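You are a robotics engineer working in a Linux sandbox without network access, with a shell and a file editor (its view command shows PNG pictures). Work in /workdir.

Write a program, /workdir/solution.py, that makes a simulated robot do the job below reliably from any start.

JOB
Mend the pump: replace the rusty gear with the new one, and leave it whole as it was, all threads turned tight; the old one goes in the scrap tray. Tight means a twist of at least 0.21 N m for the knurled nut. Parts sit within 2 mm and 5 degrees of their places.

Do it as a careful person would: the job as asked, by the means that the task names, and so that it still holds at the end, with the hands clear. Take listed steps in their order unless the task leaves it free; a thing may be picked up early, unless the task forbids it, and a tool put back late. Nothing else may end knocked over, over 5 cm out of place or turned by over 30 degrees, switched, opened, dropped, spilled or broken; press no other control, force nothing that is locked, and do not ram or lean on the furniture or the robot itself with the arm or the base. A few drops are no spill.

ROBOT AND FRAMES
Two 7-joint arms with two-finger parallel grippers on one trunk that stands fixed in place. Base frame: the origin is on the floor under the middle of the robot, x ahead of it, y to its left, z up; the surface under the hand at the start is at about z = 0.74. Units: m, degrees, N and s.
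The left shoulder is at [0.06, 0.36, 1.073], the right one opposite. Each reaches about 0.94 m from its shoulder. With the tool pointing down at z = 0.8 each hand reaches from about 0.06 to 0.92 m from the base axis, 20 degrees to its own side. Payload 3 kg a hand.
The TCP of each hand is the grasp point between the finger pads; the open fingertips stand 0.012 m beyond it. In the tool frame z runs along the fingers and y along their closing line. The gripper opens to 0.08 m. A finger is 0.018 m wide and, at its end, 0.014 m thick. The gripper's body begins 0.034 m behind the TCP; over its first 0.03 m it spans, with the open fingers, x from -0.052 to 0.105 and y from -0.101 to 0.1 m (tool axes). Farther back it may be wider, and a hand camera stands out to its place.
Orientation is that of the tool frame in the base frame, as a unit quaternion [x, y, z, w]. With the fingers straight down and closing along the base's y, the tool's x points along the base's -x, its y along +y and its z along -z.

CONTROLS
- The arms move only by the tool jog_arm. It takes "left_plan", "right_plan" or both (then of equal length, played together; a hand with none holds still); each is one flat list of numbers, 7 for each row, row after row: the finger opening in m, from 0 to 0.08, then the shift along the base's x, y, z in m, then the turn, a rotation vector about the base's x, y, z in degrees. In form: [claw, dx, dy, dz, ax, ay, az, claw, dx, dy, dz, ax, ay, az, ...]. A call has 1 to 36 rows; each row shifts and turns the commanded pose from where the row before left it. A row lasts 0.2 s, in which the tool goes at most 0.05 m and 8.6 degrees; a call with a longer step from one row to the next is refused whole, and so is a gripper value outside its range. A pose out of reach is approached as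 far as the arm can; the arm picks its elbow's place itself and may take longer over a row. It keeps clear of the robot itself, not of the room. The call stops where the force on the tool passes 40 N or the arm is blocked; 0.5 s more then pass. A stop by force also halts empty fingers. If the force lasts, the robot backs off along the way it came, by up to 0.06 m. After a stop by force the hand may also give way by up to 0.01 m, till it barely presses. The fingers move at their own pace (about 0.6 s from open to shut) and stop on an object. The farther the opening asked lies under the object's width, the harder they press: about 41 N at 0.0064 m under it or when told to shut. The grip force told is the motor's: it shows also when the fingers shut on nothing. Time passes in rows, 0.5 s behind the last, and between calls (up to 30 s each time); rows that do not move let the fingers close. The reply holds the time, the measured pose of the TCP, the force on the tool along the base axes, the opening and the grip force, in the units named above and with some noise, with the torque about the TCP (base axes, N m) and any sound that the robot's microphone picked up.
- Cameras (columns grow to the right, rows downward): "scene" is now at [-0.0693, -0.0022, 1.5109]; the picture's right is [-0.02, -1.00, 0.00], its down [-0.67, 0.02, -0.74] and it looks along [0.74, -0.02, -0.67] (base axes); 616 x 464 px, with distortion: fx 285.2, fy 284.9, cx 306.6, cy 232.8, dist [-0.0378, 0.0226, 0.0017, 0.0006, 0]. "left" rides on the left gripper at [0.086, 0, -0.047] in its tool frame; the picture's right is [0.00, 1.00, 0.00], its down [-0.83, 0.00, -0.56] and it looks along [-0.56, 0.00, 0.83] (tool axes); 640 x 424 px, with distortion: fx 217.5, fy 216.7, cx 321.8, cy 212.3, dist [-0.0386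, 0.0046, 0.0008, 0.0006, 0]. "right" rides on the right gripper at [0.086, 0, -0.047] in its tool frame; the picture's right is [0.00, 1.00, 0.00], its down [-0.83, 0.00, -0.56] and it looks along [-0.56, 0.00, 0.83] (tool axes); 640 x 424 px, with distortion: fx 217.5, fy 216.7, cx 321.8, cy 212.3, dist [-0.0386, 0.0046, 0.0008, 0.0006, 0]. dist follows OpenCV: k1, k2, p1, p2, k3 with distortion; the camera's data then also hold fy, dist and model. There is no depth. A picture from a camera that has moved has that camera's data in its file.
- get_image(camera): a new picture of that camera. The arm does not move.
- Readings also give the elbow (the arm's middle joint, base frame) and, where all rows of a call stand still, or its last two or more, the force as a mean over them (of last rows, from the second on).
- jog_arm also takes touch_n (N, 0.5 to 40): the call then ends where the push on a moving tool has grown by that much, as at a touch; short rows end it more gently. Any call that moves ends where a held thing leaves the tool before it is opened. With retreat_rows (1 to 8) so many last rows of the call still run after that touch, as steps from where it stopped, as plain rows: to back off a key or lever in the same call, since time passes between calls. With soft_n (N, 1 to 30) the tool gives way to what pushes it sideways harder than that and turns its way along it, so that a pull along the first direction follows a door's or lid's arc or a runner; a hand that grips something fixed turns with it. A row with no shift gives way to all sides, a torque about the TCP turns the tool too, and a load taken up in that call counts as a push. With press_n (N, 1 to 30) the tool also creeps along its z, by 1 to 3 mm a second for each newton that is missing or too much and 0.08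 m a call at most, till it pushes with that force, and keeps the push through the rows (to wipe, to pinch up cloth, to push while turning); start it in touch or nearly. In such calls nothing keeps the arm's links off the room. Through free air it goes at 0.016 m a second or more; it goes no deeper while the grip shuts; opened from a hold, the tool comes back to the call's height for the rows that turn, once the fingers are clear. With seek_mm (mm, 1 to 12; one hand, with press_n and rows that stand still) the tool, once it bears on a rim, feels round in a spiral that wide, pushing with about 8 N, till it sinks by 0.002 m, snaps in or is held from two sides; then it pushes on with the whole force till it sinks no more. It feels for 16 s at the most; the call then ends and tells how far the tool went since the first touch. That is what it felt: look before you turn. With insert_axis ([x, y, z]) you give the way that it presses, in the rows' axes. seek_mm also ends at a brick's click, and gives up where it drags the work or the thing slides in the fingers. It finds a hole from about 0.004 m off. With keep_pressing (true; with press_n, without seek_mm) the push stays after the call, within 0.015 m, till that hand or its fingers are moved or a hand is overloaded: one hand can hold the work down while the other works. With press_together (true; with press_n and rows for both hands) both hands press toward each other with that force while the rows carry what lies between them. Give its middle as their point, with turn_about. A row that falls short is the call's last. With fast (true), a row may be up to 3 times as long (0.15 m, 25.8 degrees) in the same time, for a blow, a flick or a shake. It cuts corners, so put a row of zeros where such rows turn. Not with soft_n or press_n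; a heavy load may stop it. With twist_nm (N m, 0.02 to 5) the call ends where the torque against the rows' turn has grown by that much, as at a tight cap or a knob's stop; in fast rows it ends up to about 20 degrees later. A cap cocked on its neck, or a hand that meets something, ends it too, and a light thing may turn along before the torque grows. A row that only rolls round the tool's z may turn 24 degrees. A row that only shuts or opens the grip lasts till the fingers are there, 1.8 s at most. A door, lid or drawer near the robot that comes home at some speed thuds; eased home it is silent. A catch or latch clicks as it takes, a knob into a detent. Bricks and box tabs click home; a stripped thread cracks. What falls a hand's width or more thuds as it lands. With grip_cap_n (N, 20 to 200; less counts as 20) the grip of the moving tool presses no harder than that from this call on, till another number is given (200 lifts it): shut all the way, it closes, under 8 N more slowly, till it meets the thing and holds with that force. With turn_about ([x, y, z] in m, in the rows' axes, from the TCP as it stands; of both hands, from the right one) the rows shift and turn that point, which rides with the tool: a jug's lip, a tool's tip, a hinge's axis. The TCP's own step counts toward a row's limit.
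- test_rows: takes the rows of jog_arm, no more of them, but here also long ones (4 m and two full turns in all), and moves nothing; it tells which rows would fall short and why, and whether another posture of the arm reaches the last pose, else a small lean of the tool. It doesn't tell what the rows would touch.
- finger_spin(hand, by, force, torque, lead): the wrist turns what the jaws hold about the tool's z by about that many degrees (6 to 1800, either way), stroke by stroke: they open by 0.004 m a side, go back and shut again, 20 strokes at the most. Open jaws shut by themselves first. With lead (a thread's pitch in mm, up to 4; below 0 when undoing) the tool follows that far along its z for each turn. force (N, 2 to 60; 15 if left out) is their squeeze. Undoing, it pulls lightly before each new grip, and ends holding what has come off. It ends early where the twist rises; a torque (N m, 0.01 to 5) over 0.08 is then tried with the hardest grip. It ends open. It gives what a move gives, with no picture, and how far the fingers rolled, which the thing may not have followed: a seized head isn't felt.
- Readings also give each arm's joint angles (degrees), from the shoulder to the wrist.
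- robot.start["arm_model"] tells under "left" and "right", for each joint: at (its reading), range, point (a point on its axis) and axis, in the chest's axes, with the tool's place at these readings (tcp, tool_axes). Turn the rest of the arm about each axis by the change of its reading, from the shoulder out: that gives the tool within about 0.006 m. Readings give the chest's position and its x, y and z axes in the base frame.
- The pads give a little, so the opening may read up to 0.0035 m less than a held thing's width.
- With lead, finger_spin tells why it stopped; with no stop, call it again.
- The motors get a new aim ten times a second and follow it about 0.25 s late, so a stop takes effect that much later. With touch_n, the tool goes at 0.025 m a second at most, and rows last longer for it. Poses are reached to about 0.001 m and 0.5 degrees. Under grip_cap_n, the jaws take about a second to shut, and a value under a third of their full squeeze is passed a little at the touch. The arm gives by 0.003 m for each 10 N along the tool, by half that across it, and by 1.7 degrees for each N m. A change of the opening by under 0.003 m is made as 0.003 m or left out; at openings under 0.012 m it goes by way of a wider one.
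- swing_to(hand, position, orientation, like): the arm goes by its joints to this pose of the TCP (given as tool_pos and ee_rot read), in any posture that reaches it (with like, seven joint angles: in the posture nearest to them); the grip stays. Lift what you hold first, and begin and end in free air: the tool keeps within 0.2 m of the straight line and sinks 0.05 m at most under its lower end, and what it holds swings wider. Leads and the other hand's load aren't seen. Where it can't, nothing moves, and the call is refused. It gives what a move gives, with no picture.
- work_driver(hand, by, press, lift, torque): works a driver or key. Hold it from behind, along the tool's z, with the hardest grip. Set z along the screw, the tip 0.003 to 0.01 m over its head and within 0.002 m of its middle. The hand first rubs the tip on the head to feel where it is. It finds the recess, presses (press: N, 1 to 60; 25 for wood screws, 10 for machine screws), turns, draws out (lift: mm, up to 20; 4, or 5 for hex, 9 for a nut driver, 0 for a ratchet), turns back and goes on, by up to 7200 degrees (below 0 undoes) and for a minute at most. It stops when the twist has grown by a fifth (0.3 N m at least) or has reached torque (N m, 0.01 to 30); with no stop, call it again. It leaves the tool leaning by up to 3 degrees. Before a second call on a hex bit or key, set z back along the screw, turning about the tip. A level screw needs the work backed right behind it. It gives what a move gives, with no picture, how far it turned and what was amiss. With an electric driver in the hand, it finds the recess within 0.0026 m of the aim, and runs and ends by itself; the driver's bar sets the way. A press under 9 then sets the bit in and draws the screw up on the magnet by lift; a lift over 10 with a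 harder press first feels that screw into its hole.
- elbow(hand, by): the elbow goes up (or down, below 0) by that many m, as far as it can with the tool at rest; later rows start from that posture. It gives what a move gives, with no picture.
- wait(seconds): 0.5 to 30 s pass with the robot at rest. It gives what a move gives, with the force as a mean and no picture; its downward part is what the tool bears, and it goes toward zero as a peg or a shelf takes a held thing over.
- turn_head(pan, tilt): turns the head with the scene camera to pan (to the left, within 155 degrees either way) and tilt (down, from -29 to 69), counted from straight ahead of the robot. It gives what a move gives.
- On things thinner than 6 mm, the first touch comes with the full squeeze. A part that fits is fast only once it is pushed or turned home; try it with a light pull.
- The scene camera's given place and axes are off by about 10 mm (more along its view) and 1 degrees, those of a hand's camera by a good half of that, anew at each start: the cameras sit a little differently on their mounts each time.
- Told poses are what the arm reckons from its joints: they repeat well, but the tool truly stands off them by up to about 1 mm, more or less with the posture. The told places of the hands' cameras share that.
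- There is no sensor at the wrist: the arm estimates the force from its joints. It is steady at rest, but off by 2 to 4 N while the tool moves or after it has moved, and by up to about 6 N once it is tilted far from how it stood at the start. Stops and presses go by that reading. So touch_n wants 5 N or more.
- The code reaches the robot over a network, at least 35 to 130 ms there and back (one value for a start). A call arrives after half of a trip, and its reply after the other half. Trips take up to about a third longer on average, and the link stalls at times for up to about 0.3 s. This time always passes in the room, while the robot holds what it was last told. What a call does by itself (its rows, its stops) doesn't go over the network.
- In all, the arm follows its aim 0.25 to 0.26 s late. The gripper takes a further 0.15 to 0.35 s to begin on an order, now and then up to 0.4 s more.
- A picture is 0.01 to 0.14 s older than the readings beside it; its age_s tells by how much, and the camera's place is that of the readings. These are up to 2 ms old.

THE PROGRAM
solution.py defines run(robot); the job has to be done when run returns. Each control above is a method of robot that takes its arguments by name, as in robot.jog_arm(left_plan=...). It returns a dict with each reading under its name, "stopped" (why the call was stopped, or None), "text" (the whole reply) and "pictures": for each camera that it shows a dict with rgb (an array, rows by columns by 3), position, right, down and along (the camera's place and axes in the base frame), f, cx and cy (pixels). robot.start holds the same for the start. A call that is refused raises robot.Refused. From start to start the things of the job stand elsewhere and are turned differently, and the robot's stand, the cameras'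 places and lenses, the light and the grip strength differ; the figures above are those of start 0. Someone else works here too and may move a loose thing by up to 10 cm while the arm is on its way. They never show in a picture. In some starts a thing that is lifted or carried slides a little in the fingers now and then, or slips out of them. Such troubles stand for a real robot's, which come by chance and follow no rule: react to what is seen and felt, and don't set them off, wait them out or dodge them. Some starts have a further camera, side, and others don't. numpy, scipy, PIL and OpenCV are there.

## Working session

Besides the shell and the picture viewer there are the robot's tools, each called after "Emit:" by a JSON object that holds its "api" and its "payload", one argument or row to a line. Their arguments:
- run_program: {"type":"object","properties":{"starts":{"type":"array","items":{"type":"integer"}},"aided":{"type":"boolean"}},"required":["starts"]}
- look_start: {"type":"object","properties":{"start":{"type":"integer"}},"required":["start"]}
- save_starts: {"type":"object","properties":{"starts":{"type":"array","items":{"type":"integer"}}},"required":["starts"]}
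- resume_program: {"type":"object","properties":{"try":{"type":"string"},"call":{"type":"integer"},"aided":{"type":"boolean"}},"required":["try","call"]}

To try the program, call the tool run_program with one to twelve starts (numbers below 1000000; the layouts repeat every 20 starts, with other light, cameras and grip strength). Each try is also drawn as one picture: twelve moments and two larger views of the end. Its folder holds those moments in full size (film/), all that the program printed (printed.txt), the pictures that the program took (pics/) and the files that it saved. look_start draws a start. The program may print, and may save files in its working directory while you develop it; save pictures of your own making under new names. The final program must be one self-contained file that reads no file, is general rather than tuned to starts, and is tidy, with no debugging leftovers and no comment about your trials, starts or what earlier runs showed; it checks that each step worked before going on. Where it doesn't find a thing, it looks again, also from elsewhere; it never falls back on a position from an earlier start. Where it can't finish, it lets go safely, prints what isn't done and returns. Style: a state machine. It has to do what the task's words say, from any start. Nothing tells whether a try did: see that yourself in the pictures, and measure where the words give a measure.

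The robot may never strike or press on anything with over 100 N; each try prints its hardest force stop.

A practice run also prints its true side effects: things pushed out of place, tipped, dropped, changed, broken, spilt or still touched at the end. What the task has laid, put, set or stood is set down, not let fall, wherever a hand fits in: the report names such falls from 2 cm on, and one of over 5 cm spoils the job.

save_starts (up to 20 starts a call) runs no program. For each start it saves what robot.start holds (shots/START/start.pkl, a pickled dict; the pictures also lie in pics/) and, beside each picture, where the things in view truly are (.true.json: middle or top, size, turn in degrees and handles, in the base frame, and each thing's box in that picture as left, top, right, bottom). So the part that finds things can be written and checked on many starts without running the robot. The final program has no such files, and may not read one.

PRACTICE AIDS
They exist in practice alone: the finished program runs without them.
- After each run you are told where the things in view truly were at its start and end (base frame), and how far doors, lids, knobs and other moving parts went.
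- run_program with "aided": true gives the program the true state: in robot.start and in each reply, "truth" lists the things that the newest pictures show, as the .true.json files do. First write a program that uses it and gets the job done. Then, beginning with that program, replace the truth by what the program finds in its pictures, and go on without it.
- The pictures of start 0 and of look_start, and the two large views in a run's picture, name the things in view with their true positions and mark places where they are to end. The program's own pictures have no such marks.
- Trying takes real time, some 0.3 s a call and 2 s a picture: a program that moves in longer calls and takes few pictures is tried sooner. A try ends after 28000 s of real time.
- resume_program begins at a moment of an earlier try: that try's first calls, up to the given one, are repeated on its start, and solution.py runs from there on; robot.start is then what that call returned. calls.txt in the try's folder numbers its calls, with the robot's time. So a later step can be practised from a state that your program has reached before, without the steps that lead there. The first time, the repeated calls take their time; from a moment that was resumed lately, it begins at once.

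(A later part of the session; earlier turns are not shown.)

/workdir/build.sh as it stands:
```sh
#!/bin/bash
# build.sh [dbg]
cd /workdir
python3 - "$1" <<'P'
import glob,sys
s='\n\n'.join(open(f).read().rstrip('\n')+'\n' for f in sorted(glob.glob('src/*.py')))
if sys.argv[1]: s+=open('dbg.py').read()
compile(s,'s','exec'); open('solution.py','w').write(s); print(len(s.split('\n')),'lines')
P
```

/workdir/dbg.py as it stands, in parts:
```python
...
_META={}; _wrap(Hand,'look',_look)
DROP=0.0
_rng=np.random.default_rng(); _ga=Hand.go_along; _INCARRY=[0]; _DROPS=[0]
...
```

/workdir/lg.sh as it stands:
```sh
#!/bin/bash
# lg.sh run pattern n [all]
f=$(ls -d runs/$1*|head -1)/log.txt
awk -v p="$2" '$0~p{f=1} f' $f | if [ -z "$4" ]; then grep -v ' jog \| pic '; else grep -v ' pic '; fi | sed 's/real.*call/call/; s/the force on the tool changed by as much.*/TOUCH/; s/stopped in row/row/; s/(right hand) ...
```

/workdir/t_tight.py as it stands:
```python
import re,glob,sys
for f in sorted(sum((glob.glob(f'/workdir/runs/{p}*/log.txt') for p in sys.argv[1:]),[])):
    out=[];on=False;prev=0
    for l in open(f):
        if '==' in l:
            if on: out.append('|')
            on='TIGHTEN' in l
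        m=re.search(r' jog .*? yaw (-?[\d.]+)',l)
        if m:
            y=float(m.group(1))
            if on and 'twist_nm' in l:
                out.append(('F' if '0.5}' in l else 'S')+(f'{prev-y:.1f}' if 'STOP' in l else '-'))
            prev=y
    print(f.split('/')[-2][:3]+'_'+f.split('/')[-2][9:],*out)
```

```bash
cd /workdir; sed -i 's/^DROP=0.0/DROP=0.3/' dbg.py; ./build.sh dbg
```

```text
2361 lines
```

Emit:
{"api": "run_program", "payload": {
  "starts": [139,133,134,135,136,126,127,130],
  "aided": true
}}

```text
start 139: the program ran to its end; ended at 1642 s after 738 calls; force stops 0; side effects: none; picture: runs/035_start139/film.png
truly, at the start (base frame, m): drive gear middle [0.73, -0.131, 0.798], turned -90.0 degrees; new gear middle [0.801, -0.514, 0.767], turned -20.0 degrees; wear plate middle [0.73, -0.15, 0.798], turned -90.0 degrees; pump cover middle [0.73, -0.15, 0.813], turned -90.0 degrees; knurled nut middle [0.73, -0.092, 0.832], turned -90.0 degrees; knurled nut middle [0.73, -0.208, 0.832], turned -90.0 degrees; scrap top [0.78, 0.15, 0.744], turned -90.0 degrees; gear block middle [0.79, -0.39, 0.752], turned -90.0 degrees; scrap tray middle [0.78, 0.15, 0.755], turned -90.0 degrees
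truly, at the end (base frame, m): drive gear middle [0.73, -0.131, 0.799], turned -91.0 degrees; new gear middle [0.73, -0.17, 0.787], turned -34.0 degrees; wear plate middle [0.73, -0.15, 0.798], turned -90.0 degrees; pump cover middle [0.73, -0.15, 0.813], turned -90.0 degrees; knurled nut middle [0.73, -0.092, 0.832], turned 53.0 degrees; knurled nut middle [0.73, -0.208, 0.832], turned 63.0 degrees; rusty gear middle [0.778, 0.139, 0.768], turned -137.0 degrees; scrap top [0.78, 0.148, 0.744], turned -90.0 degrees
The right hand takes the shaft-side nut to the table.
The right hand takes the far nut to the table.
The right hand takes the cover to the table.
Trouble in CARRY: dropped for a test
The right hand takes the wear plate to the table.
The right hand takes the rusty gear to the tray.
Trouble in CARRY: dropped for a test
The right hand takes the new gear to its seat.
Trouble in CARRY: dropped for a test
The right hand takes the new gear to the table.
The right hand takes the new gear to the table.
Trouble in CARRY: dropped for a test
The right hand takes the new gear to the table.
The right hand takes the new gear to its seat.
The right hand takes the wear plate to its seat.
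Trouble in CARRY: dropped for a test
The right hand takes the wear plate to its seat.
The right hand draws the cover clear.
The right hand takes the cover to its seat.
The right hand takes the far nut to its seat.
The far nut is no longer where it was.
The right hand takes the far nut to the table.
The right hand takes the far nut to its seat.
The right hand takes the shaft-side nut to its seat.
Done: the new gear is in, the pump is whole and tight, the rusty gear is in the tray.

start 133: the program ran to its end; ended at 1484 s after 638 calls; force stops 0; side effects: none; picture: runs/035_start133/film.png
truly, at the start (base frame, m): drive gear middle [0.68, 0.019, 0.798], turned -90.0 degrees; new gear middle [0.798, 0.093, 0.767], turned -139.0 degrees; wear plate middle [0.68, 0.0, 0.798], turned -90.0 degrees; pump cover middle [0.68, 0.0, 0.813], turned -90.0 degrees; knurled nut middle [0.68, 0.058, 0.832], turned -90.0 degrees; knurled nut middle [0.68, -0.058, 0.832], turned -90.0 degrees; scrap top [0.73, 0.3, 0.744], turned -90.0 degrees; gear block middle [0.74, -0.24, 0.752], turned -90.0 degrees; scrap tray middle [0.73, 0.3, 0.755], turned -90.0 degrees
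truly, at the end (base frame, m): drive gear middle [0.68, 0.019, 0.799], turned -91.0 degrees; wear plate middle [0.68, 0.0, 0.798], turned -90.0 degrees; pump cover middle [0.68, 0.0, 0.813], turned -90.0 degrees; knurled nut middle [0.68, 0.058, 0.832], turned 152.0 degrees; knurled nut middle [0.68, -0.058, 0.832], turned 85.0 degrees; rusty gear middle [0.733, 0.3, 0.771], turned 88.0 degrees; scrap top [0.73, 0.3, 0.744], turned -90.0 degrees
The right hand takes the shaft-side nut to the table.
The right hand takes the far nut to the table.
The right hand takes the cover to the table.
Trouble in CARRY: dropped for a test
The right hand takes the wear plate to the table.
The left hand takes the rusty gear to the tray.
Trouble in CARRY: dropped for a test
The right hand draws the rusty gear clear.
The left hand takes the rusty gear to the tray.
The left hand takes the new gear to its seat.
The right hand takes the wear plate to its seat.
The right hand takes the cover to its seat.
The right hand takes the far nut to its seat.
The right hand takes the shaft-side nut to its seat.
Done: the new gear is in, the pump is whole and tight, the rusty gear is in the tray.

start 134: the program ran to its end; ended at 1402 s after 585 calls; force stops 0; side effects: none; picture: runs/035_start134/film.png
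truly, at the start (base frame, m): drive gear middle [0.73, -0.131, 0.798], turned -90.0 degrees; new gear middle [0.718, -0.348, 0.767], turned -40.0 degrees; wear plate middle [0.73, -0.15, 0.798], turned -90.0 degrees; pump cover middle [0.73, -0.15, 0.813], turned -90.0 degrees; knurled nut middle [0.73, -0.092, 0.832], turned -90.0 degrees; knurled nut middle [0.73, -0.208, 0.832], turned -90.0 degrees; scrap top [0.78, 0.15, 0.744], turned -90.0 degrees; gear block middle [0.79, -0.39, 0.752], turned -90.0 degrees; scrap tray middle [0.78, 0.15, 0.755], turned -90.0 degrees
truly, at the end (base frame, m): drive gear middle [0.73, -0.131, 0.799], turned -88.0 degrees; wear plate middle [0.73, -0.15, 0.798], turned -90.0 degrees; pump cover middle [0.73, -0.15, 0.813], turned -90.0 degrees; knurled nut middle [0.73, -0.092, 0.832], turned 65.0 degrees; knurled nut middle [0.73, -0.208, 0.832], turned 80.0 degrees; rusty gear middle [0.789, 0.224, 0.768], turned -96.0 degrees; scrap top [0.787, 0.196, 0.744], turned -89.0 degrees
The right hand takes the shaft-side nut to the table.
The right hand takes the far nut to the table.
The right hand takes the cover to the table.
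The right hand takes the wear plate to the table.
Trouble in CARRY: dropped for a test
The right hand takes the rusty gear to the tray.
Trouble in CARRY: dropped for a test
The left hand takes the rusty gear to the tray.
The right hand takes the new gear to its seat.
The right hand draws the wear plate clear.
The right hand takes the wear plate to its seat.
The right hand takes the cover to its seat.
The right hand takes the far nut to its seat.
The right hand takes the shaft-side nut to its seat.
Done: the new gear is in, the pump is whole and tight, the rusty gear is in the tray.

start 135: the program ran to its end; ended at 2352 s after 899 calls; force stops 0; side effects: none; picture: runs/035_start135/film.png
truly, at the start (base frame, m): drive gear middle [0.63, -0.031, 0.798], turned -90.0 degrees; new gear middle [0.739, -0.129, 0.767], turned -21.0 degrees; wear plate middle [0.63, -0.05, 0.798], turned -90.0 degrees; pump cover middle [0.63, -0.05, 0.813], turned -90.0 degrees; knurled nut middle [0.63, 0.008, 0.832], turned -90.0 degrees; knurled nut middle [0.63, -0.108, 0.832], turned -90.0 degrees; scrap top [0.68, 0.25, 0.744], turned -90.0 degrees; scrap tray middle [0.68, 0.25, 0.755], turned -90.0 degrees; gear block middle [0.69, -0.29, 0.752], turned -90.0 degrees
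truly, at the end (base frame, m): drive gear middle [0.63, -0.031, 0.799], turned -91.0 degrees; new gear middle [0.63, -0.069, 0.787], turned 133.0 degrees; wear plate middle [0.63, -0.05, 0.798], turned -90.0 degrees; pump cover middle [0.63, -0.05, 0.813], turned -90.0 degrees; knurled nut middle [0.63, 0.008, 0.832], turned 76.0 degrees; knurled nut middle [0.63, -0.108, 0.832], turned -66.0 degrees; rusty gear middle [0.677, 0.257, 0.766], turned -60.0 degrees; scrap top [0.68, 0.25, 0.744], turned -90.0 degrees
The right hand takes the shaft-side nut to the table.
The right hand takes the far nut to the table.
Trouble in CARRY: dropped for a test
The right hand takes the cover to the table.
The right hand takes the wear plate to the table.
The right hand takes the rusty gear to the tray.
Trouble in CARRY: dropped for a test
The right hand takes the rusty gear to the tray.
The right hand takes the new gear to its seat.
Trouble in CARRY: dropped for a test
The right hand draws the new gear clear.
The right hand takes the new gear to the table.
The right hand takes the new gear to its seat.
Trouble in CARRY: the right hand stopped in row 8 (right hand): the held thing left the tool; the commanded pose is now the measured one
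The right hand takes the new gear to the table.
Trouble in CARRY: the right hand stopped in row 11 (right hand): the held thing left the tool; the commanded pose is now the measured one
The right hand takes the new gear to the table.
The right hand takes the new gear to its seat.
The right hand takes the wear plate to its seat.
The right hand takes the cover to its seat.
The right hand takes the far nut to the table.
The right hand takes the far nut to the table.
Trouble in LIFT: the right hand stopped in row 6 (right hand): the held thing left the tool; the commanded pose is now the measured one
The right hand takes the far nut to the table.
Trouble in CARRY: dropped for a test
The right hand takes the far nut to the table.
Trouble in CARRY: dropped for a test
The right hand takes the far nut to the table.
The right hand takes the far nut to the table.
The right hand takes the far nut to the table.
The right hand takes the far nut to its seat.
The right hand takes the shaft-side nut to its seat.
Done: the new gear is in, the pump is whole and tight, the rusty gear is in the tray.

start 136: the program ran to its end; ended at 1943 s after 767 calls; force stops 0; side effects: none; picture: runs/035_start136/film.png
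truly, at the start (base frame, m): drive gear middle [0.63, -0.081, 0.798], turned -90.0 degrees; new gear middle [0.731, -0.079, 0.767], turned -176.0 degrees; wear plate middle [0.63, -0.1, 0.798], turned -90.0 degrees; pump cover middle [0.63, -0.1, 0.813], turned -90.0 degrees; knurled nut middle [0.63, -0.042, 0.832], turned -90.0 degrees; knurled nut middle [0.63, -0.158, 0.832], turned -90.0 degrees; scrap top [0.68, 0.2, 0.744], turned -90.0 degrees; gear block middle [0.69, -0.34, 0.752], turned -90.0 degrees; scrap tray middle [0.68, 0.2, 0.755], turned -90.0 degrees; gear pump leaflet middle [0.881, -0.105, 0.873], turned -92.0 degrees
truly, at the end (base frame, m): drive gear middle [0.63, -0.081, 0.799], turned -91.0 degrees; new gear middle [0.63, -0.12, 0.787], turned 22.0 degrees; wear plate middle [0.63, -0.1, 0.798], turned -90.0 degrees; pump cover middle [0.63, -0.1, 0.813], turned -90.0 degrees; knurled nut middle [0.63, -0.042, 0.832], turned 180.0 degrees; knurled nut middle [0.63, -0.158, 0.832], turned 47.0 degrees; rusty gear middle [0.679, 0.172, 0.771], turned 78.0 degrees; scrap top [0.68, 0.2, 0.744], turned -90.0 degrees
The right hand takes the shaft-side nut to the table.
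The right hand takes the far nut to the table.
The right hand takes the cover to the table.
The right hand takes the wear plate to the table.
Trouble in CARRY: dropped for a test
The right hand takes the rusty gear to the tray.
The right hand takes the new gear to its seat.
Trouble in CARRY: dropped for a test
The right hand takes the new gear to the table.
Trouble in CARRY: dropped for a test
The right hand takes the new gear to the table.
The right hand takes the new gear to the table.
The right hand takes the new gear to its seat.
Trouble in CARRY: dropped for a test
The right hand takes the new gear to the table.
The right hand takes the new gear to the table.
Trouble in CARRY: dropped for a test
The right hand takes the new gear to the table.
The right hand takes the new gear to the table.
The right hand takes the new gear to its seat.
The right hand takes the wear plate to its seat.
The right hand takes the cover to its seat.
The right hand takes the far nut to its seat.
The right hand takes the shaft-side nut to its seat.
Done: the new gear is in, the pump is whole and tight, the rusty gear is in the tray.

start 126: the program ran to its end; ended at 1073 s after 390 calls; force stops 0; side effects: gp cover on the floor; picture: runs/035_start126/film.png
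truly, at the start (base frame, m): drive gear middle [0.73, -0.081, 0.798], turned -90.0 degrees; new gear middle [0.627, -0.111, 0.767], turned 17.0 degrees; wear plate middle [0.73, -0.1, 0.798], turned -90.0 degrees; pump cover middle [0.73, -0.1, 0.813], turned -90.0 degrees; knurled nut middle [0.73, -0.042, 0.832], turned -90.0 degrees; knurled nut middle [0.73, -0.158, 0.832], turned -90.0 degrees; scrap top [0.78, 0.2, 0.744], turned -90.0 degrees; scrap tray middle [0.78, 0.2, 0.755], turned -90.0 degrees; gear block middle [0.79, -0.34, 0.752], turned -90.0 degrees
truly, at the end (base frame, m): 
The right hand takes the shaft-side nut to the table.
The right hand takes the far nut to the table.
The right hand takes the cover to the table.
Trouble in CARRY: dropped for a test
Trouble in LOCATE: zero-size array to reduction operation maximum which has no identity
The right hand takes the wear plate to the table.
Trouble in CARRY: dropped for a test
The right hand takes the rusty gear to the tray.
The right hand takes the new gear to the table.
The right hand takes the new gear to its seat.
Trouble in CARRY: dropped for a test
The right hand takes the new gear to its seat.
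The right hand takes the wear plate to its seat.
Trouble in LOCATE: zero-size array to reduction operation maximum which has no identity
Trouble in LOCATE: zero-size array to reduction operation maximum which has no identity
Trouble in LOCATE: zero-size array to reduction operation maximum which has no identity
Not done: not in place, or not tight: cover, far nut, shaft-side nut

start 127: the program ran to its end; ended at 571 s after 239 calls; force stops 0; side effects: none; picture: runs/035_start127/film.png
truly, at the start (base frame, m): drive gear middle [0.73, -0.081, 0.798], turned -90.0 degrees; new gear middle [0.839, -0.21, 0.767], turned -94.0 degrees; wear plate middle [0.73, -0.1, 0.798], turned -90.0 degrees; pump cover middle [0.73, -0.1, 0.813], turned -90.0 degrees; knurled nut middle [0.73, -0.042, 0.832], turned -90.0 degrees; knurled nut middle [0.73, -0.158, 0.832], turned -90.0 degrees; scrap top [0.78, 0.2, 0.744], turned -90.0 degrees; gear block middle [0.79, -0.34, 0.752], turned -90.0 degrees; scrap tray middle [0.78, 0.2, 0.755], turned -90.0 degrees
truly, at the end (base frame, m): drive gear middle [0.73, -0.081, 0.798], turned -90.0 degrees; new gear middle [0.839, -0.21, 0.767], turned -94.0 degrees; wear plate middle [0.73, -0.1, 0.798], turned -90.0 degrees; pump cover middle [0.73, -0.1, 0.813], turned -90.0 degrees; knurled nut middle [0.582, -0.402, 0.756], turned -65.0 degrees; knurled nut middle [0.613, -0.301, 0.752], turned 88.0 degrees; scrap top [0.78, 0.2, 0.744], turned -90.0 degrees
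The right hand takes the shaft-side nut to the table.
The right hand takes the far nut to the table.
Trouble in CARRY: dropped for a test
Trouble in DRAG: no hand can take or draw the cover as it lies
Trouble in DRAG: no hand can take or draw the cover as it lies
Trouble in DRAG: no hand can take or draw the cover as it lies
Trouble in DRAG: no hand can take or draw the cover as it lies
Trouble in DRAG: no hand can take or draw the cover as it lies
Trouble in DRAG: no hand can take or draw the cover as it lies
Trouble in DRAG: no hand can take or draw the cover as it lies
Trouble in DRAG: no hand can take or draw the cover as it lies
Trouble in DRAG: no hand can take or draw the cover as it lies
Trouble in DRAG: no hand can take or draw the cover as it lies
Trouble in DRAG: no hand can take or draw the cover as it lies
Trouble in DRAG: no hand can take or draw the cover as it lies
Trouble in DRAG: no hand can take or draw the cover as it lies
Trouble in DRAG: no hand can take or draw the cover as it lies
Trouble in DRAG: no hand can take or draw the cover as it lies
Trouble in DRAG: no hand can take or draw the cover as it lies
Trouble in DRAG: no hand can take or draw the cover as it lies
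Not done: not in place, or not tight: rusty gear, new gear, cover, far nut, shaft-side nut

start 130: the program ran to its end; ended at 1233 s after 560 calls; force stops 0; side effects: none; picture: runs/035_start130/film.png
truly, at the start (base frame, m): drive gear middle [0.68, -0.181, 0.798], turned -90.0 degrees; new gear middle [0.824, -0.543, 0.767], turned 68.0 degrees; wear plate middle [0.68, -0.2, 0.798], turned -90.0 degrees; pump cover middle [0.68, -0.2, 0.813], turned -90.0 degrees; knurled nut middle [0.68, -0.142, 0.832], turned -90.0 degrees; knurled nut middle [0.68, -0.258, 0.832], turned -90.0 degrees; scrap top [0.73, 0.1, 0.744], turned -90.0 degrees; scrap tray middle [0.73, 0.1, 0.755], turned -90.0 degrees
truly, at the end (base frame, m): drive gear middle [0.68, -0.181, 0.799], turned -90.0 degrees; wear plate middle [0.68, -0.2, 0.798], turned -91.0 degrees; pump cover middle [0.68, -0.2, 0.813], turned -90.0 degrees; knurled nut middle [0.68, -0.142, 0.832], turned 81.0 degrees; knurled nut middle [0.68, -0.258, 0.832], turned 78.0 degrees; rusty gear middle [0.712, 0.071, 0.771], turned -105.0 degrees; scrap top [0.73, 0.1, 0.744], turned -90.0 degrees
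The right hand takes the shaft-side nut to the table.
The right hand takes the far nut to the table.
The right hand takes the cover to the table.
The right hand takes the wear plate to the table.
Trouble in CARRY: dropped for a test
The right hand takes the rusty gear to the tray.
The right hand takes the new gear to its seat.
The right hand takes the wear plate to its seat.
Trouble in CARRY: dropped for a test
The right hand takes the wear plate to its seat.
The right hand takes the cover to its seat.
The right hand takes the far nut to its seat.
The right hand takes the shaft-side nut to its seat.
Done: the new gear is in, the pump is whole and tight, the rusty gear is in the tray.
```

```bash
cd /workdir; ./lg.sh 035_start127 'DROP far' 26 | cut -c1-200; echo ------; ./lg.sh 035_start126 'GRASP cover' 32 | cut -c1-200; python3 t_tight.py 035
```

```text
 373.4 DROP far nut (624.2,-281.8,760.2) tilt 0.1 yaw -109.5
 378.9 >> Trouble in CARRY: dropped for a test
 378.9 == RECOVER far nut TABLE call 160
 378.9 == RELEASE far nut TABLE call 160
 381.4 == LOCATE far nut TABLE call 162
 387.8 identify far nut 0.25 near [ 591.6 -318.9 755.7] (595.2,-314.5,739.8) tilt 18.1 yaw -48.4 0.25@18 0.24@18 0.22@2 8.8s | truth-est [14.4 17. -2.8] tilt 72 yaw 88.0 
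 406.2 identify far nut 0.55 near [ 598.6 -318. 754.8] (622.9,-288.1,746.7) tilt 70.9 yaw -121.1 0.55@71 0.18@91 0.16@91 3.6s | truth-est [-1. -1. 0.1] tilt 72 yaw 88.0 
 406.2 == CHOOSE far nut TABLE call 170
 406.2 == LOCATE cover TABLE call 170
 414.0 anchor [-0.3 -0. 0.1]
 419.6 identify cover 0.57 near [729.9 -99.5 812.3] (731.1,-99.5,815.8) tilt 177.1 yaw -89.9 0.59@1 0.58@1 0.57@177 18.7s | truth-est [-0.5 -0.5 7.5] tilt 0 yaw -90.0 seat-miss [ 1.2 -0. 13.9]
 419.6 == CHOOSE cover TABLE call 174
 419.6 == PLAN cover TABLE call 174
 419.6 == DRAG cover TABLE call 174
 419.6 >> Trouble in DRAG: no hand can take or draw the cover as it lies
 419.6 == RECOVER cover TABLE call 174
 419.6 == CHOOSE cover TABLE call 174
 419.6 == LOCATE cover TABLE call 174
 440.5 anchor [-0.6 0.2 0.2]
 446.1 anchor [ 0.4 -0. 0.4]
 446.1 identify cover 0.59 near [730.5 -99.5 805.5] (730.3,-99.4,815.7) tilt 178.3 yaw -90.0 0.59@178 0.1s | truth-est [-0. -0.6 7.6] tilt 0 yaw -90.0 seat-miss [ 0.4 0.1 13.8]
 446.1 == CHOOSE cover TABLE call 178
 446.1 == PLAN cover TABLE call 178
 446.1 == DRAG cover TABLE call 178
 446.1 >> Trouble in DRAG: no hand can take or draw the cover as it lies
 446.1 == RECOVER cover TABLE call 178
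------
 396.7 == GRASP cover TABLE call 174
 400.7 anchor [ 0.4 0.2 -0. ]
 400.7 confirm cover True (729.6,-100.3,800.8) tilt 0.3 yaw 89.7 0.54@0 | truth-est [0.4 0.3 1.9] tilt 0 yaw -90.0
 408.2 == LIFT cover TABLE call 181
 410.8 == CARRY cover TABLE call 182
 410.8 DROP cover (714.7,-162.9,855.6) tilt 0.2 yaw 89.8
 415.4 >> Trouble in CARRY: dropped for a test
 415.4 == RECOVER cover TABLE call 184
 415.4 == RELEASE cover TABLE call 184
 418.0 == LOCATE cover TABLE call 186
 427.4 >> Trouble in LOCATE: zero-size array to reduction operation maximum which has no identity
 427.4 == RECOVER cover TABLE call 190
 427.4 == CHOOSE cover TABLE call 190
 427.4 == LOCATE wear plate TABLE call 190
 450.6 anchor [-0.3 -0.1 -0.2]
 456.2 anchor [-0. -0. 0.1]
 456.2 identify wear plate 0.82 near [ 729.5 -100.3 796.7] (729.8,-99.9,792.8) tilt 0.1 yaw 90.1 0.82@0 0.01@5 0.01@2 0.1s | truth-est [ 0.2 -0.1 1.1] tilt 0 yaw -90.0 seat-miss [0.3 0.3 0.2]
 456.2 == CHOOSE wear plate TABLE call 194
 456.2 == PLAN wear plate TABLE call 194
 456.2 can_pass right True (729.8,-99.9,806.4) yaw 90.1 lean [-0.1 0.1] (569.5,39.7,752.2) yaw 90.0 lean [ 0. -0.]
 456.2 >> The right hand takes the wear plate to the table.
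 456.2 == GRASP wear plate TABLE call 195
 461.1 anchor [-0. -0.2 0.1]
 461.1 confirm wear plate True (729.7,-100.0,792.8) tilt 0.1 yaw 90.2 0.79@0 | truth-est [ 0.3 -0. 1.1] tilt 0 yaw -90.0
 470.5 == LIFT wear plate TABLE call 205
 473.3 == CARRY wear plate TABLE call 206
 473.3 DROP wear plate (692.7,-67.7,855.9) tilt 0.1 yaw 90.1
 477.6 >> Trouble in CARRY: dropped for a test
 477.6 == RECOVER wear plate TABLE call 208
 477.6 == RELEASE wear plate TABLE call 208
 479.9 == LOCATE wear plate TABLE call 210
 490.5 anchor [-0.1 0.3 -0.1]
035_126
035_127
035_130 F32.4 S1.1 F9.9 S0.5 F0.9 S0.5 | F13.1 S0.8 F0.9 S0.5 F0.9 S0.3 |
035_133 F3.5 S0.6 F0.9 S0.3 F7.8 S0.8 | F4.0 S0.4 F3.1 S0.7 F39.8 S1.3 |
035_134 F11.5 S0.9 F- S1.9 F- S0.6 | F3.2 S2.5 F6.5 S0.5 F- S0.7 |
035_135 F28.3 S1.0 F2.1 S0.2 F14.9 S0.4 | F0.7 S0.6 F1.0 S0.9 F1.3 S0.7 |
035_136 F12.0 S0.3 F16.2 S0.6 F0.5 S0.1 | F3.3 S0.4 F1.2 S0.8 F1.2 S0.4 |
035_139 F10.6 S0.4 F6.3 S0.3 F10.3 S0.4 | F17.3 S0.6 F1.2 S6.6 F11.5 S1.1 F0.4 S0.5 F14.6 S0.3 |
```

```bash
cd /workdir && ls && wc -l src/*.py && cat build.sh && cat dbg.py && cat lg.sh && ls -d */ | head -50
```

```text
build.sh
clean_v1.py
dbg.py
dev.py
dims.py
dims1.pkl
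dims2.pkl
ed.py
lay.py
lg.sh
lib0.py
mont.py
mount2.pkl
mv.py
pics
runs
shots
show_truth.py
solution.py
src
src_v1
src_v2
src_v3
src_v4
start0
t1.py
t_119.py
t_anchor.py
t_cal.py
t_far.py
t_fit1.py
t_fit2.py
t_fit3.py
t_flip.py
t_g.py
t_g2.py
t_hue.py
t_id.py
t_l2.py
t_l3.py
t_leads.py
t_load.py
t_map.py
t_map2.py
t_map3.py
t_mask.py
t_pics.py
t_plan.py
t_pump.py
t_show.py
t_st.py
t_tight.py
t_tray.py
t_v.py
t_x.py
v
    22 src/0_head.py
   233 src/a_geom.py
   114 src/b_models.py
   277 src/c_fit.py
    73 src/d_table.py
   282 src/e_things.py
   215 src/f_hand.py
   336 src/g_bench.py
   185 src/h_worker.py
   504 src/i_job.py
  2241 total
#!/bin/bash
# build.sh [dbg]
cd /workdir
python3 - "$1" <<'P'
import glob,sys
s='\n\n'.join(open(f).read().rstrip('\n')+'\n' for f in sorted(glob.glob('src/*.py')))
if sys.argv[1]: s+=open('dbg.py').read()
compile(s,'s','exec'); open('solution.py','w').write(s); print(len(s.split('\n')),'lines')
P


# ======================= development only =======================
import time as _time, pickle as _pickle, traceback as _tb
np.set_printoptions(precision=1,suppress=True,linewidth=220)
_LOG=open('log.txt','w',buffering=1); _J=[None]; _T0=_time.time(); _TRUTH={}; _N=[0]; _print=print
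def log(*a):
    t=max(h.readings['time'] for h in _J[0].hands) if _J[0] else 0
    _print(f'{t:6.1f}',*a,file=_LOG)
def print(*a):
    _print(*a); log('>>',*a)
def _p(T):
    return f'({T[0,3]*1e3:.1f},{T[1,3]*1e3:.1f},{T[2,3]*1e3:.1f}) tilt {tilt_of(T):.1f} yaw {bearing(T[:3,0]):.1f}'
def _t(h,T):
    return f'({T[0,3]*1e3:.1f},{T[1,3]*1e3:.1f},{T[2,3]*1e3:.1f}) yaw {h.yaw_of(T):.1f} lean {lean_of(T)}'
def _truth(thing):
    key={'cover':'pump cover','tray':'scrap tray','block':'gear block'}.get(thing.name,'knurled nut' if 'nut' in thing.name else thing.name)
    c=[t for t in _TRUTH.get('now',[]) if t['name']==key and 'centre' in t]
    if not c or thing.pose is None: return ''
    t=min(c,key=lambda t:norm(np.array(t['centre'])-thing.middle))
    return f" | truth-est {(np.array(t['centre'])-thing.middle)*1e3} tilt {t['tilt']} yaw {t['yaw']}"
def _wrap(cls,name,after):
    f=getattr(cls,name)
    def g(self,*a,**k):
        t=_time.process_time(); r=f(self,*a,**k); after(self,r,_time.process_time()-t,*a,**k); return r
    setattr(cls,name,g)
def _state(name):
    f=getattr(Job,name)
    def g(self):
        _J[0]=self; log('==',name.upper(),self.part.name if self.part else '',self.goal.name if self.goal else '',f'real {_time.time()-_T0:.0f} cpu {_time.process_time():.0f} call {_N[0]}')
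        return f(self)
    setattr(Job,name,g)
for _s in State:
    if _s is not State.END: _state(_s.name.lower())
_jog0=Hand.jog
def _jog(h,rows,**k):
    try: return _jog0(h,rows,**k)
    finally:
        snd=[x for x in h.readings['text'].split('\n') if 'sound' in x.lower() or 'heard' in x.lower()]; st=h.readings['stopped']
        log('   jog',h.name[0],len(rows),k or '',_t(h,h.pose),'gap',round(h.gap*1e3,1),'F',np.array(h.reading('contact_force')),'err',(h.pose-h.aim)[:3,3]*1e3,'q',*[round(a) for a in h.reading('joint angles')],'STOP '+st[:110] if st else '',*snd)
Hand.jog=_jog
_wrap(Hand,'can_pass',lambda h,r,dt,*p:log('   can_pass',h.name,r,*[_t(h,T) for T in p]))
_SC=[]
for _c in (Box,Gear,Nut,Flange): _wrap(_c,'likeness',lambda s,r,dt,views,pose,bl:_SC.append(f'{r:.2f}@{tilt_of(pose):.0f}'))
def _sc():
    s=' '.join(sorted(_SC)[::-1][:3] if len(_SC)>3 else _SC); _SC.clear(); return s
def _ident(b,r,dt,th,views,pt):
    old=th.pose; th.pose=r[0]; _META.setdefault('identify',[]).append((th.name,[v.n for v in views],pt,old))
    log('  identify',th.name,f'{r[1]:.2f}','near',pt*1e3,_p(th.pose) if r[1] else '',_sc(),f'{dt:.1f}s',_truth(th), f'seat-miss {(th.pose-th.seat)[:3,3]*1e3}' if r[1] and th.seat is not None and th.on_pump else ''); th.pose=old
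_wrap(Bench,'identify',_ident)
_wrap(Bench,'confirm',lambda b,r,dt,th,v:log('  confirm',th.name,r,_p(th.pose),_sc(),_truth(th)))
_wrap(Bench,'read_teeth',lambda b,r,dt,*a:log('  teeth',bearing(b.drive[:3,0])))
_wrap(Bench,'error_in',lambda b,r,dt,v:r.any() and log('   anchor',r*1e3))
_wrap(Bench,'leads',lambda b,r,dt,th,v:log('  leads',th.name,*[p[:2]*1e3 for p in r[:6]],f'{dt:.1f}s'))
_wrap(Worker,'measure',lambda w,r,dt:log('  pump',_p(w.bench.pump),*[(h.name,(h.mount.pose-h.mount.told)[:3,3]*1e3,h.offset*1e3,h.mount.grey*100,round(h.mount.clarity,2)) for h in w.hands]))
_lal=Worker.look_at_load
def _look_at_load(self):
    g=self.hand.grip
    try: return _lal(self)
    finally:
        n=self.hand.grip; log('  load',self.hand.load.name,'grip change',(n-g)[:3,3]*1e3,rotation_vector(n@inverse(g)),_p(self.hand.load.pose),_sc(),_truth(self.hand.load), 'target-miss',(self.hand.load.pose-self.target)[:3,3]*1e3)
Worker.look_at_load=_look_at_load
class _R:
    def __init__(s,r): s._r=r; s.start=r.start; s.Refused=r.Refused
    def __getattr__(s,n):
        def f(**k):
            _N[0]+=1; r=getattr(s._r,n)(**k)
            if 'truth' in r: _TRUTH['now']=r['truth']
            if n=='get_image': log('   pic',_N[0],k['camera'])
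            if n=='test_rows' and 'fall short' in r['text']: log('   ',r['text'][:200].replace('\n',' '))
            return r
        return f
def _look(h,v,dt):
    v.n=_N[0]
    _META[_N[0]]=dict(told=v.tool,gap=v.gap,mount=v.mount.pose,mtold=v.mount.told,grey=v.mount.grey,clarity=v.mount.clarity,hand=h.name,grip=h.grip,
        things={t.name:t.pose for t in _J[0].bench.things} if _J[0].bench else None,pump=_J[0].bench.pump if _J[0].bench else None)
    _META[_N[0]]['truth']=_TRUTH.get('now'); _META[_N[0]]['load']=h.load and h.load.name
    _pickle.dump(_META,open('meta.pkl','wb'))
_META={}; _wrap(Hand,'look',_look)
DROP=0.3
_rng=np.random.default_rng(); _ga=Hand.go_along; _INCARRY=[0]; _DROPS=[0]
def _go_along(h,path):
    if _INCARRY[0] and h.load is not None and _DROPS[0]<5 and _rng.random()<DROP:
        _DROPS[0]+=1; k=_rng.integers(2,max(3,len(path)-3)); path=path[:k+4]; rows=h.rows(path); h.aim=path[-1]
        for r in rows[k:]: r[0]=min(OPEN,h.gap+0.008)
        log('DROP',h.load.name,_p(path[k]@h.grip)); h.jog(rows); h.jog([[0.0]+[0]*6]); raise Trouble('dropped for a test')
    return _ga(h,path)
Hand.go_along=_go_along
_carry=Job.carry
def _c(self):
    _INCARRY[0]=1
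    try: return _carry(self)
    finally: _INCARRY[0]=0
Job.carry=_c
def run(robot):
    try: Job(_R(robot)).run()
    except Exception: log(_tb.format_exc()); raise
_wrap(Hand,'unwind',lambda h,r,dt,t:log('  unwind',h.name,_t(h,h.pose),h.reading('joint angles'),h.readings['stopped']))
_wrap(Job,'wind',lambda j,r,dt,*a,**k:log('  wound',r,'est z',round(j.part.pose[2,3]*1e3+16,1),'grip',j.hand.reading('gripper_force'),_truth(j.part)))
_wrap(Hand,'seek',lambda h,r,dt:log('  seek',r,_t(h,h.pose),h.readings['stopped'][:90] if h.readings['stopped'] else ''))

#!/bin/bash
# lg.sh run pattern n [all]
f=$(ls -d runs/$1*|head -1)/log.txt
awk -v p="$2" '$0~p{f=1} f' $f | if [ -z "$4" ]; then grep -v ' jog \| pic '; else grep -v ' pic '; fi | sed 's/real.*call/call/; s/the force on the tool changed by as much.*/TOUCH/; s/stopped in row/row/; s/(right hand): //; s/  */ /g' | cut -c1-220 | head -$3
pics/
runs/
shots/
src/
src_v1/
src_v2/
src_v3/
src_v4/
start0/
v/
```

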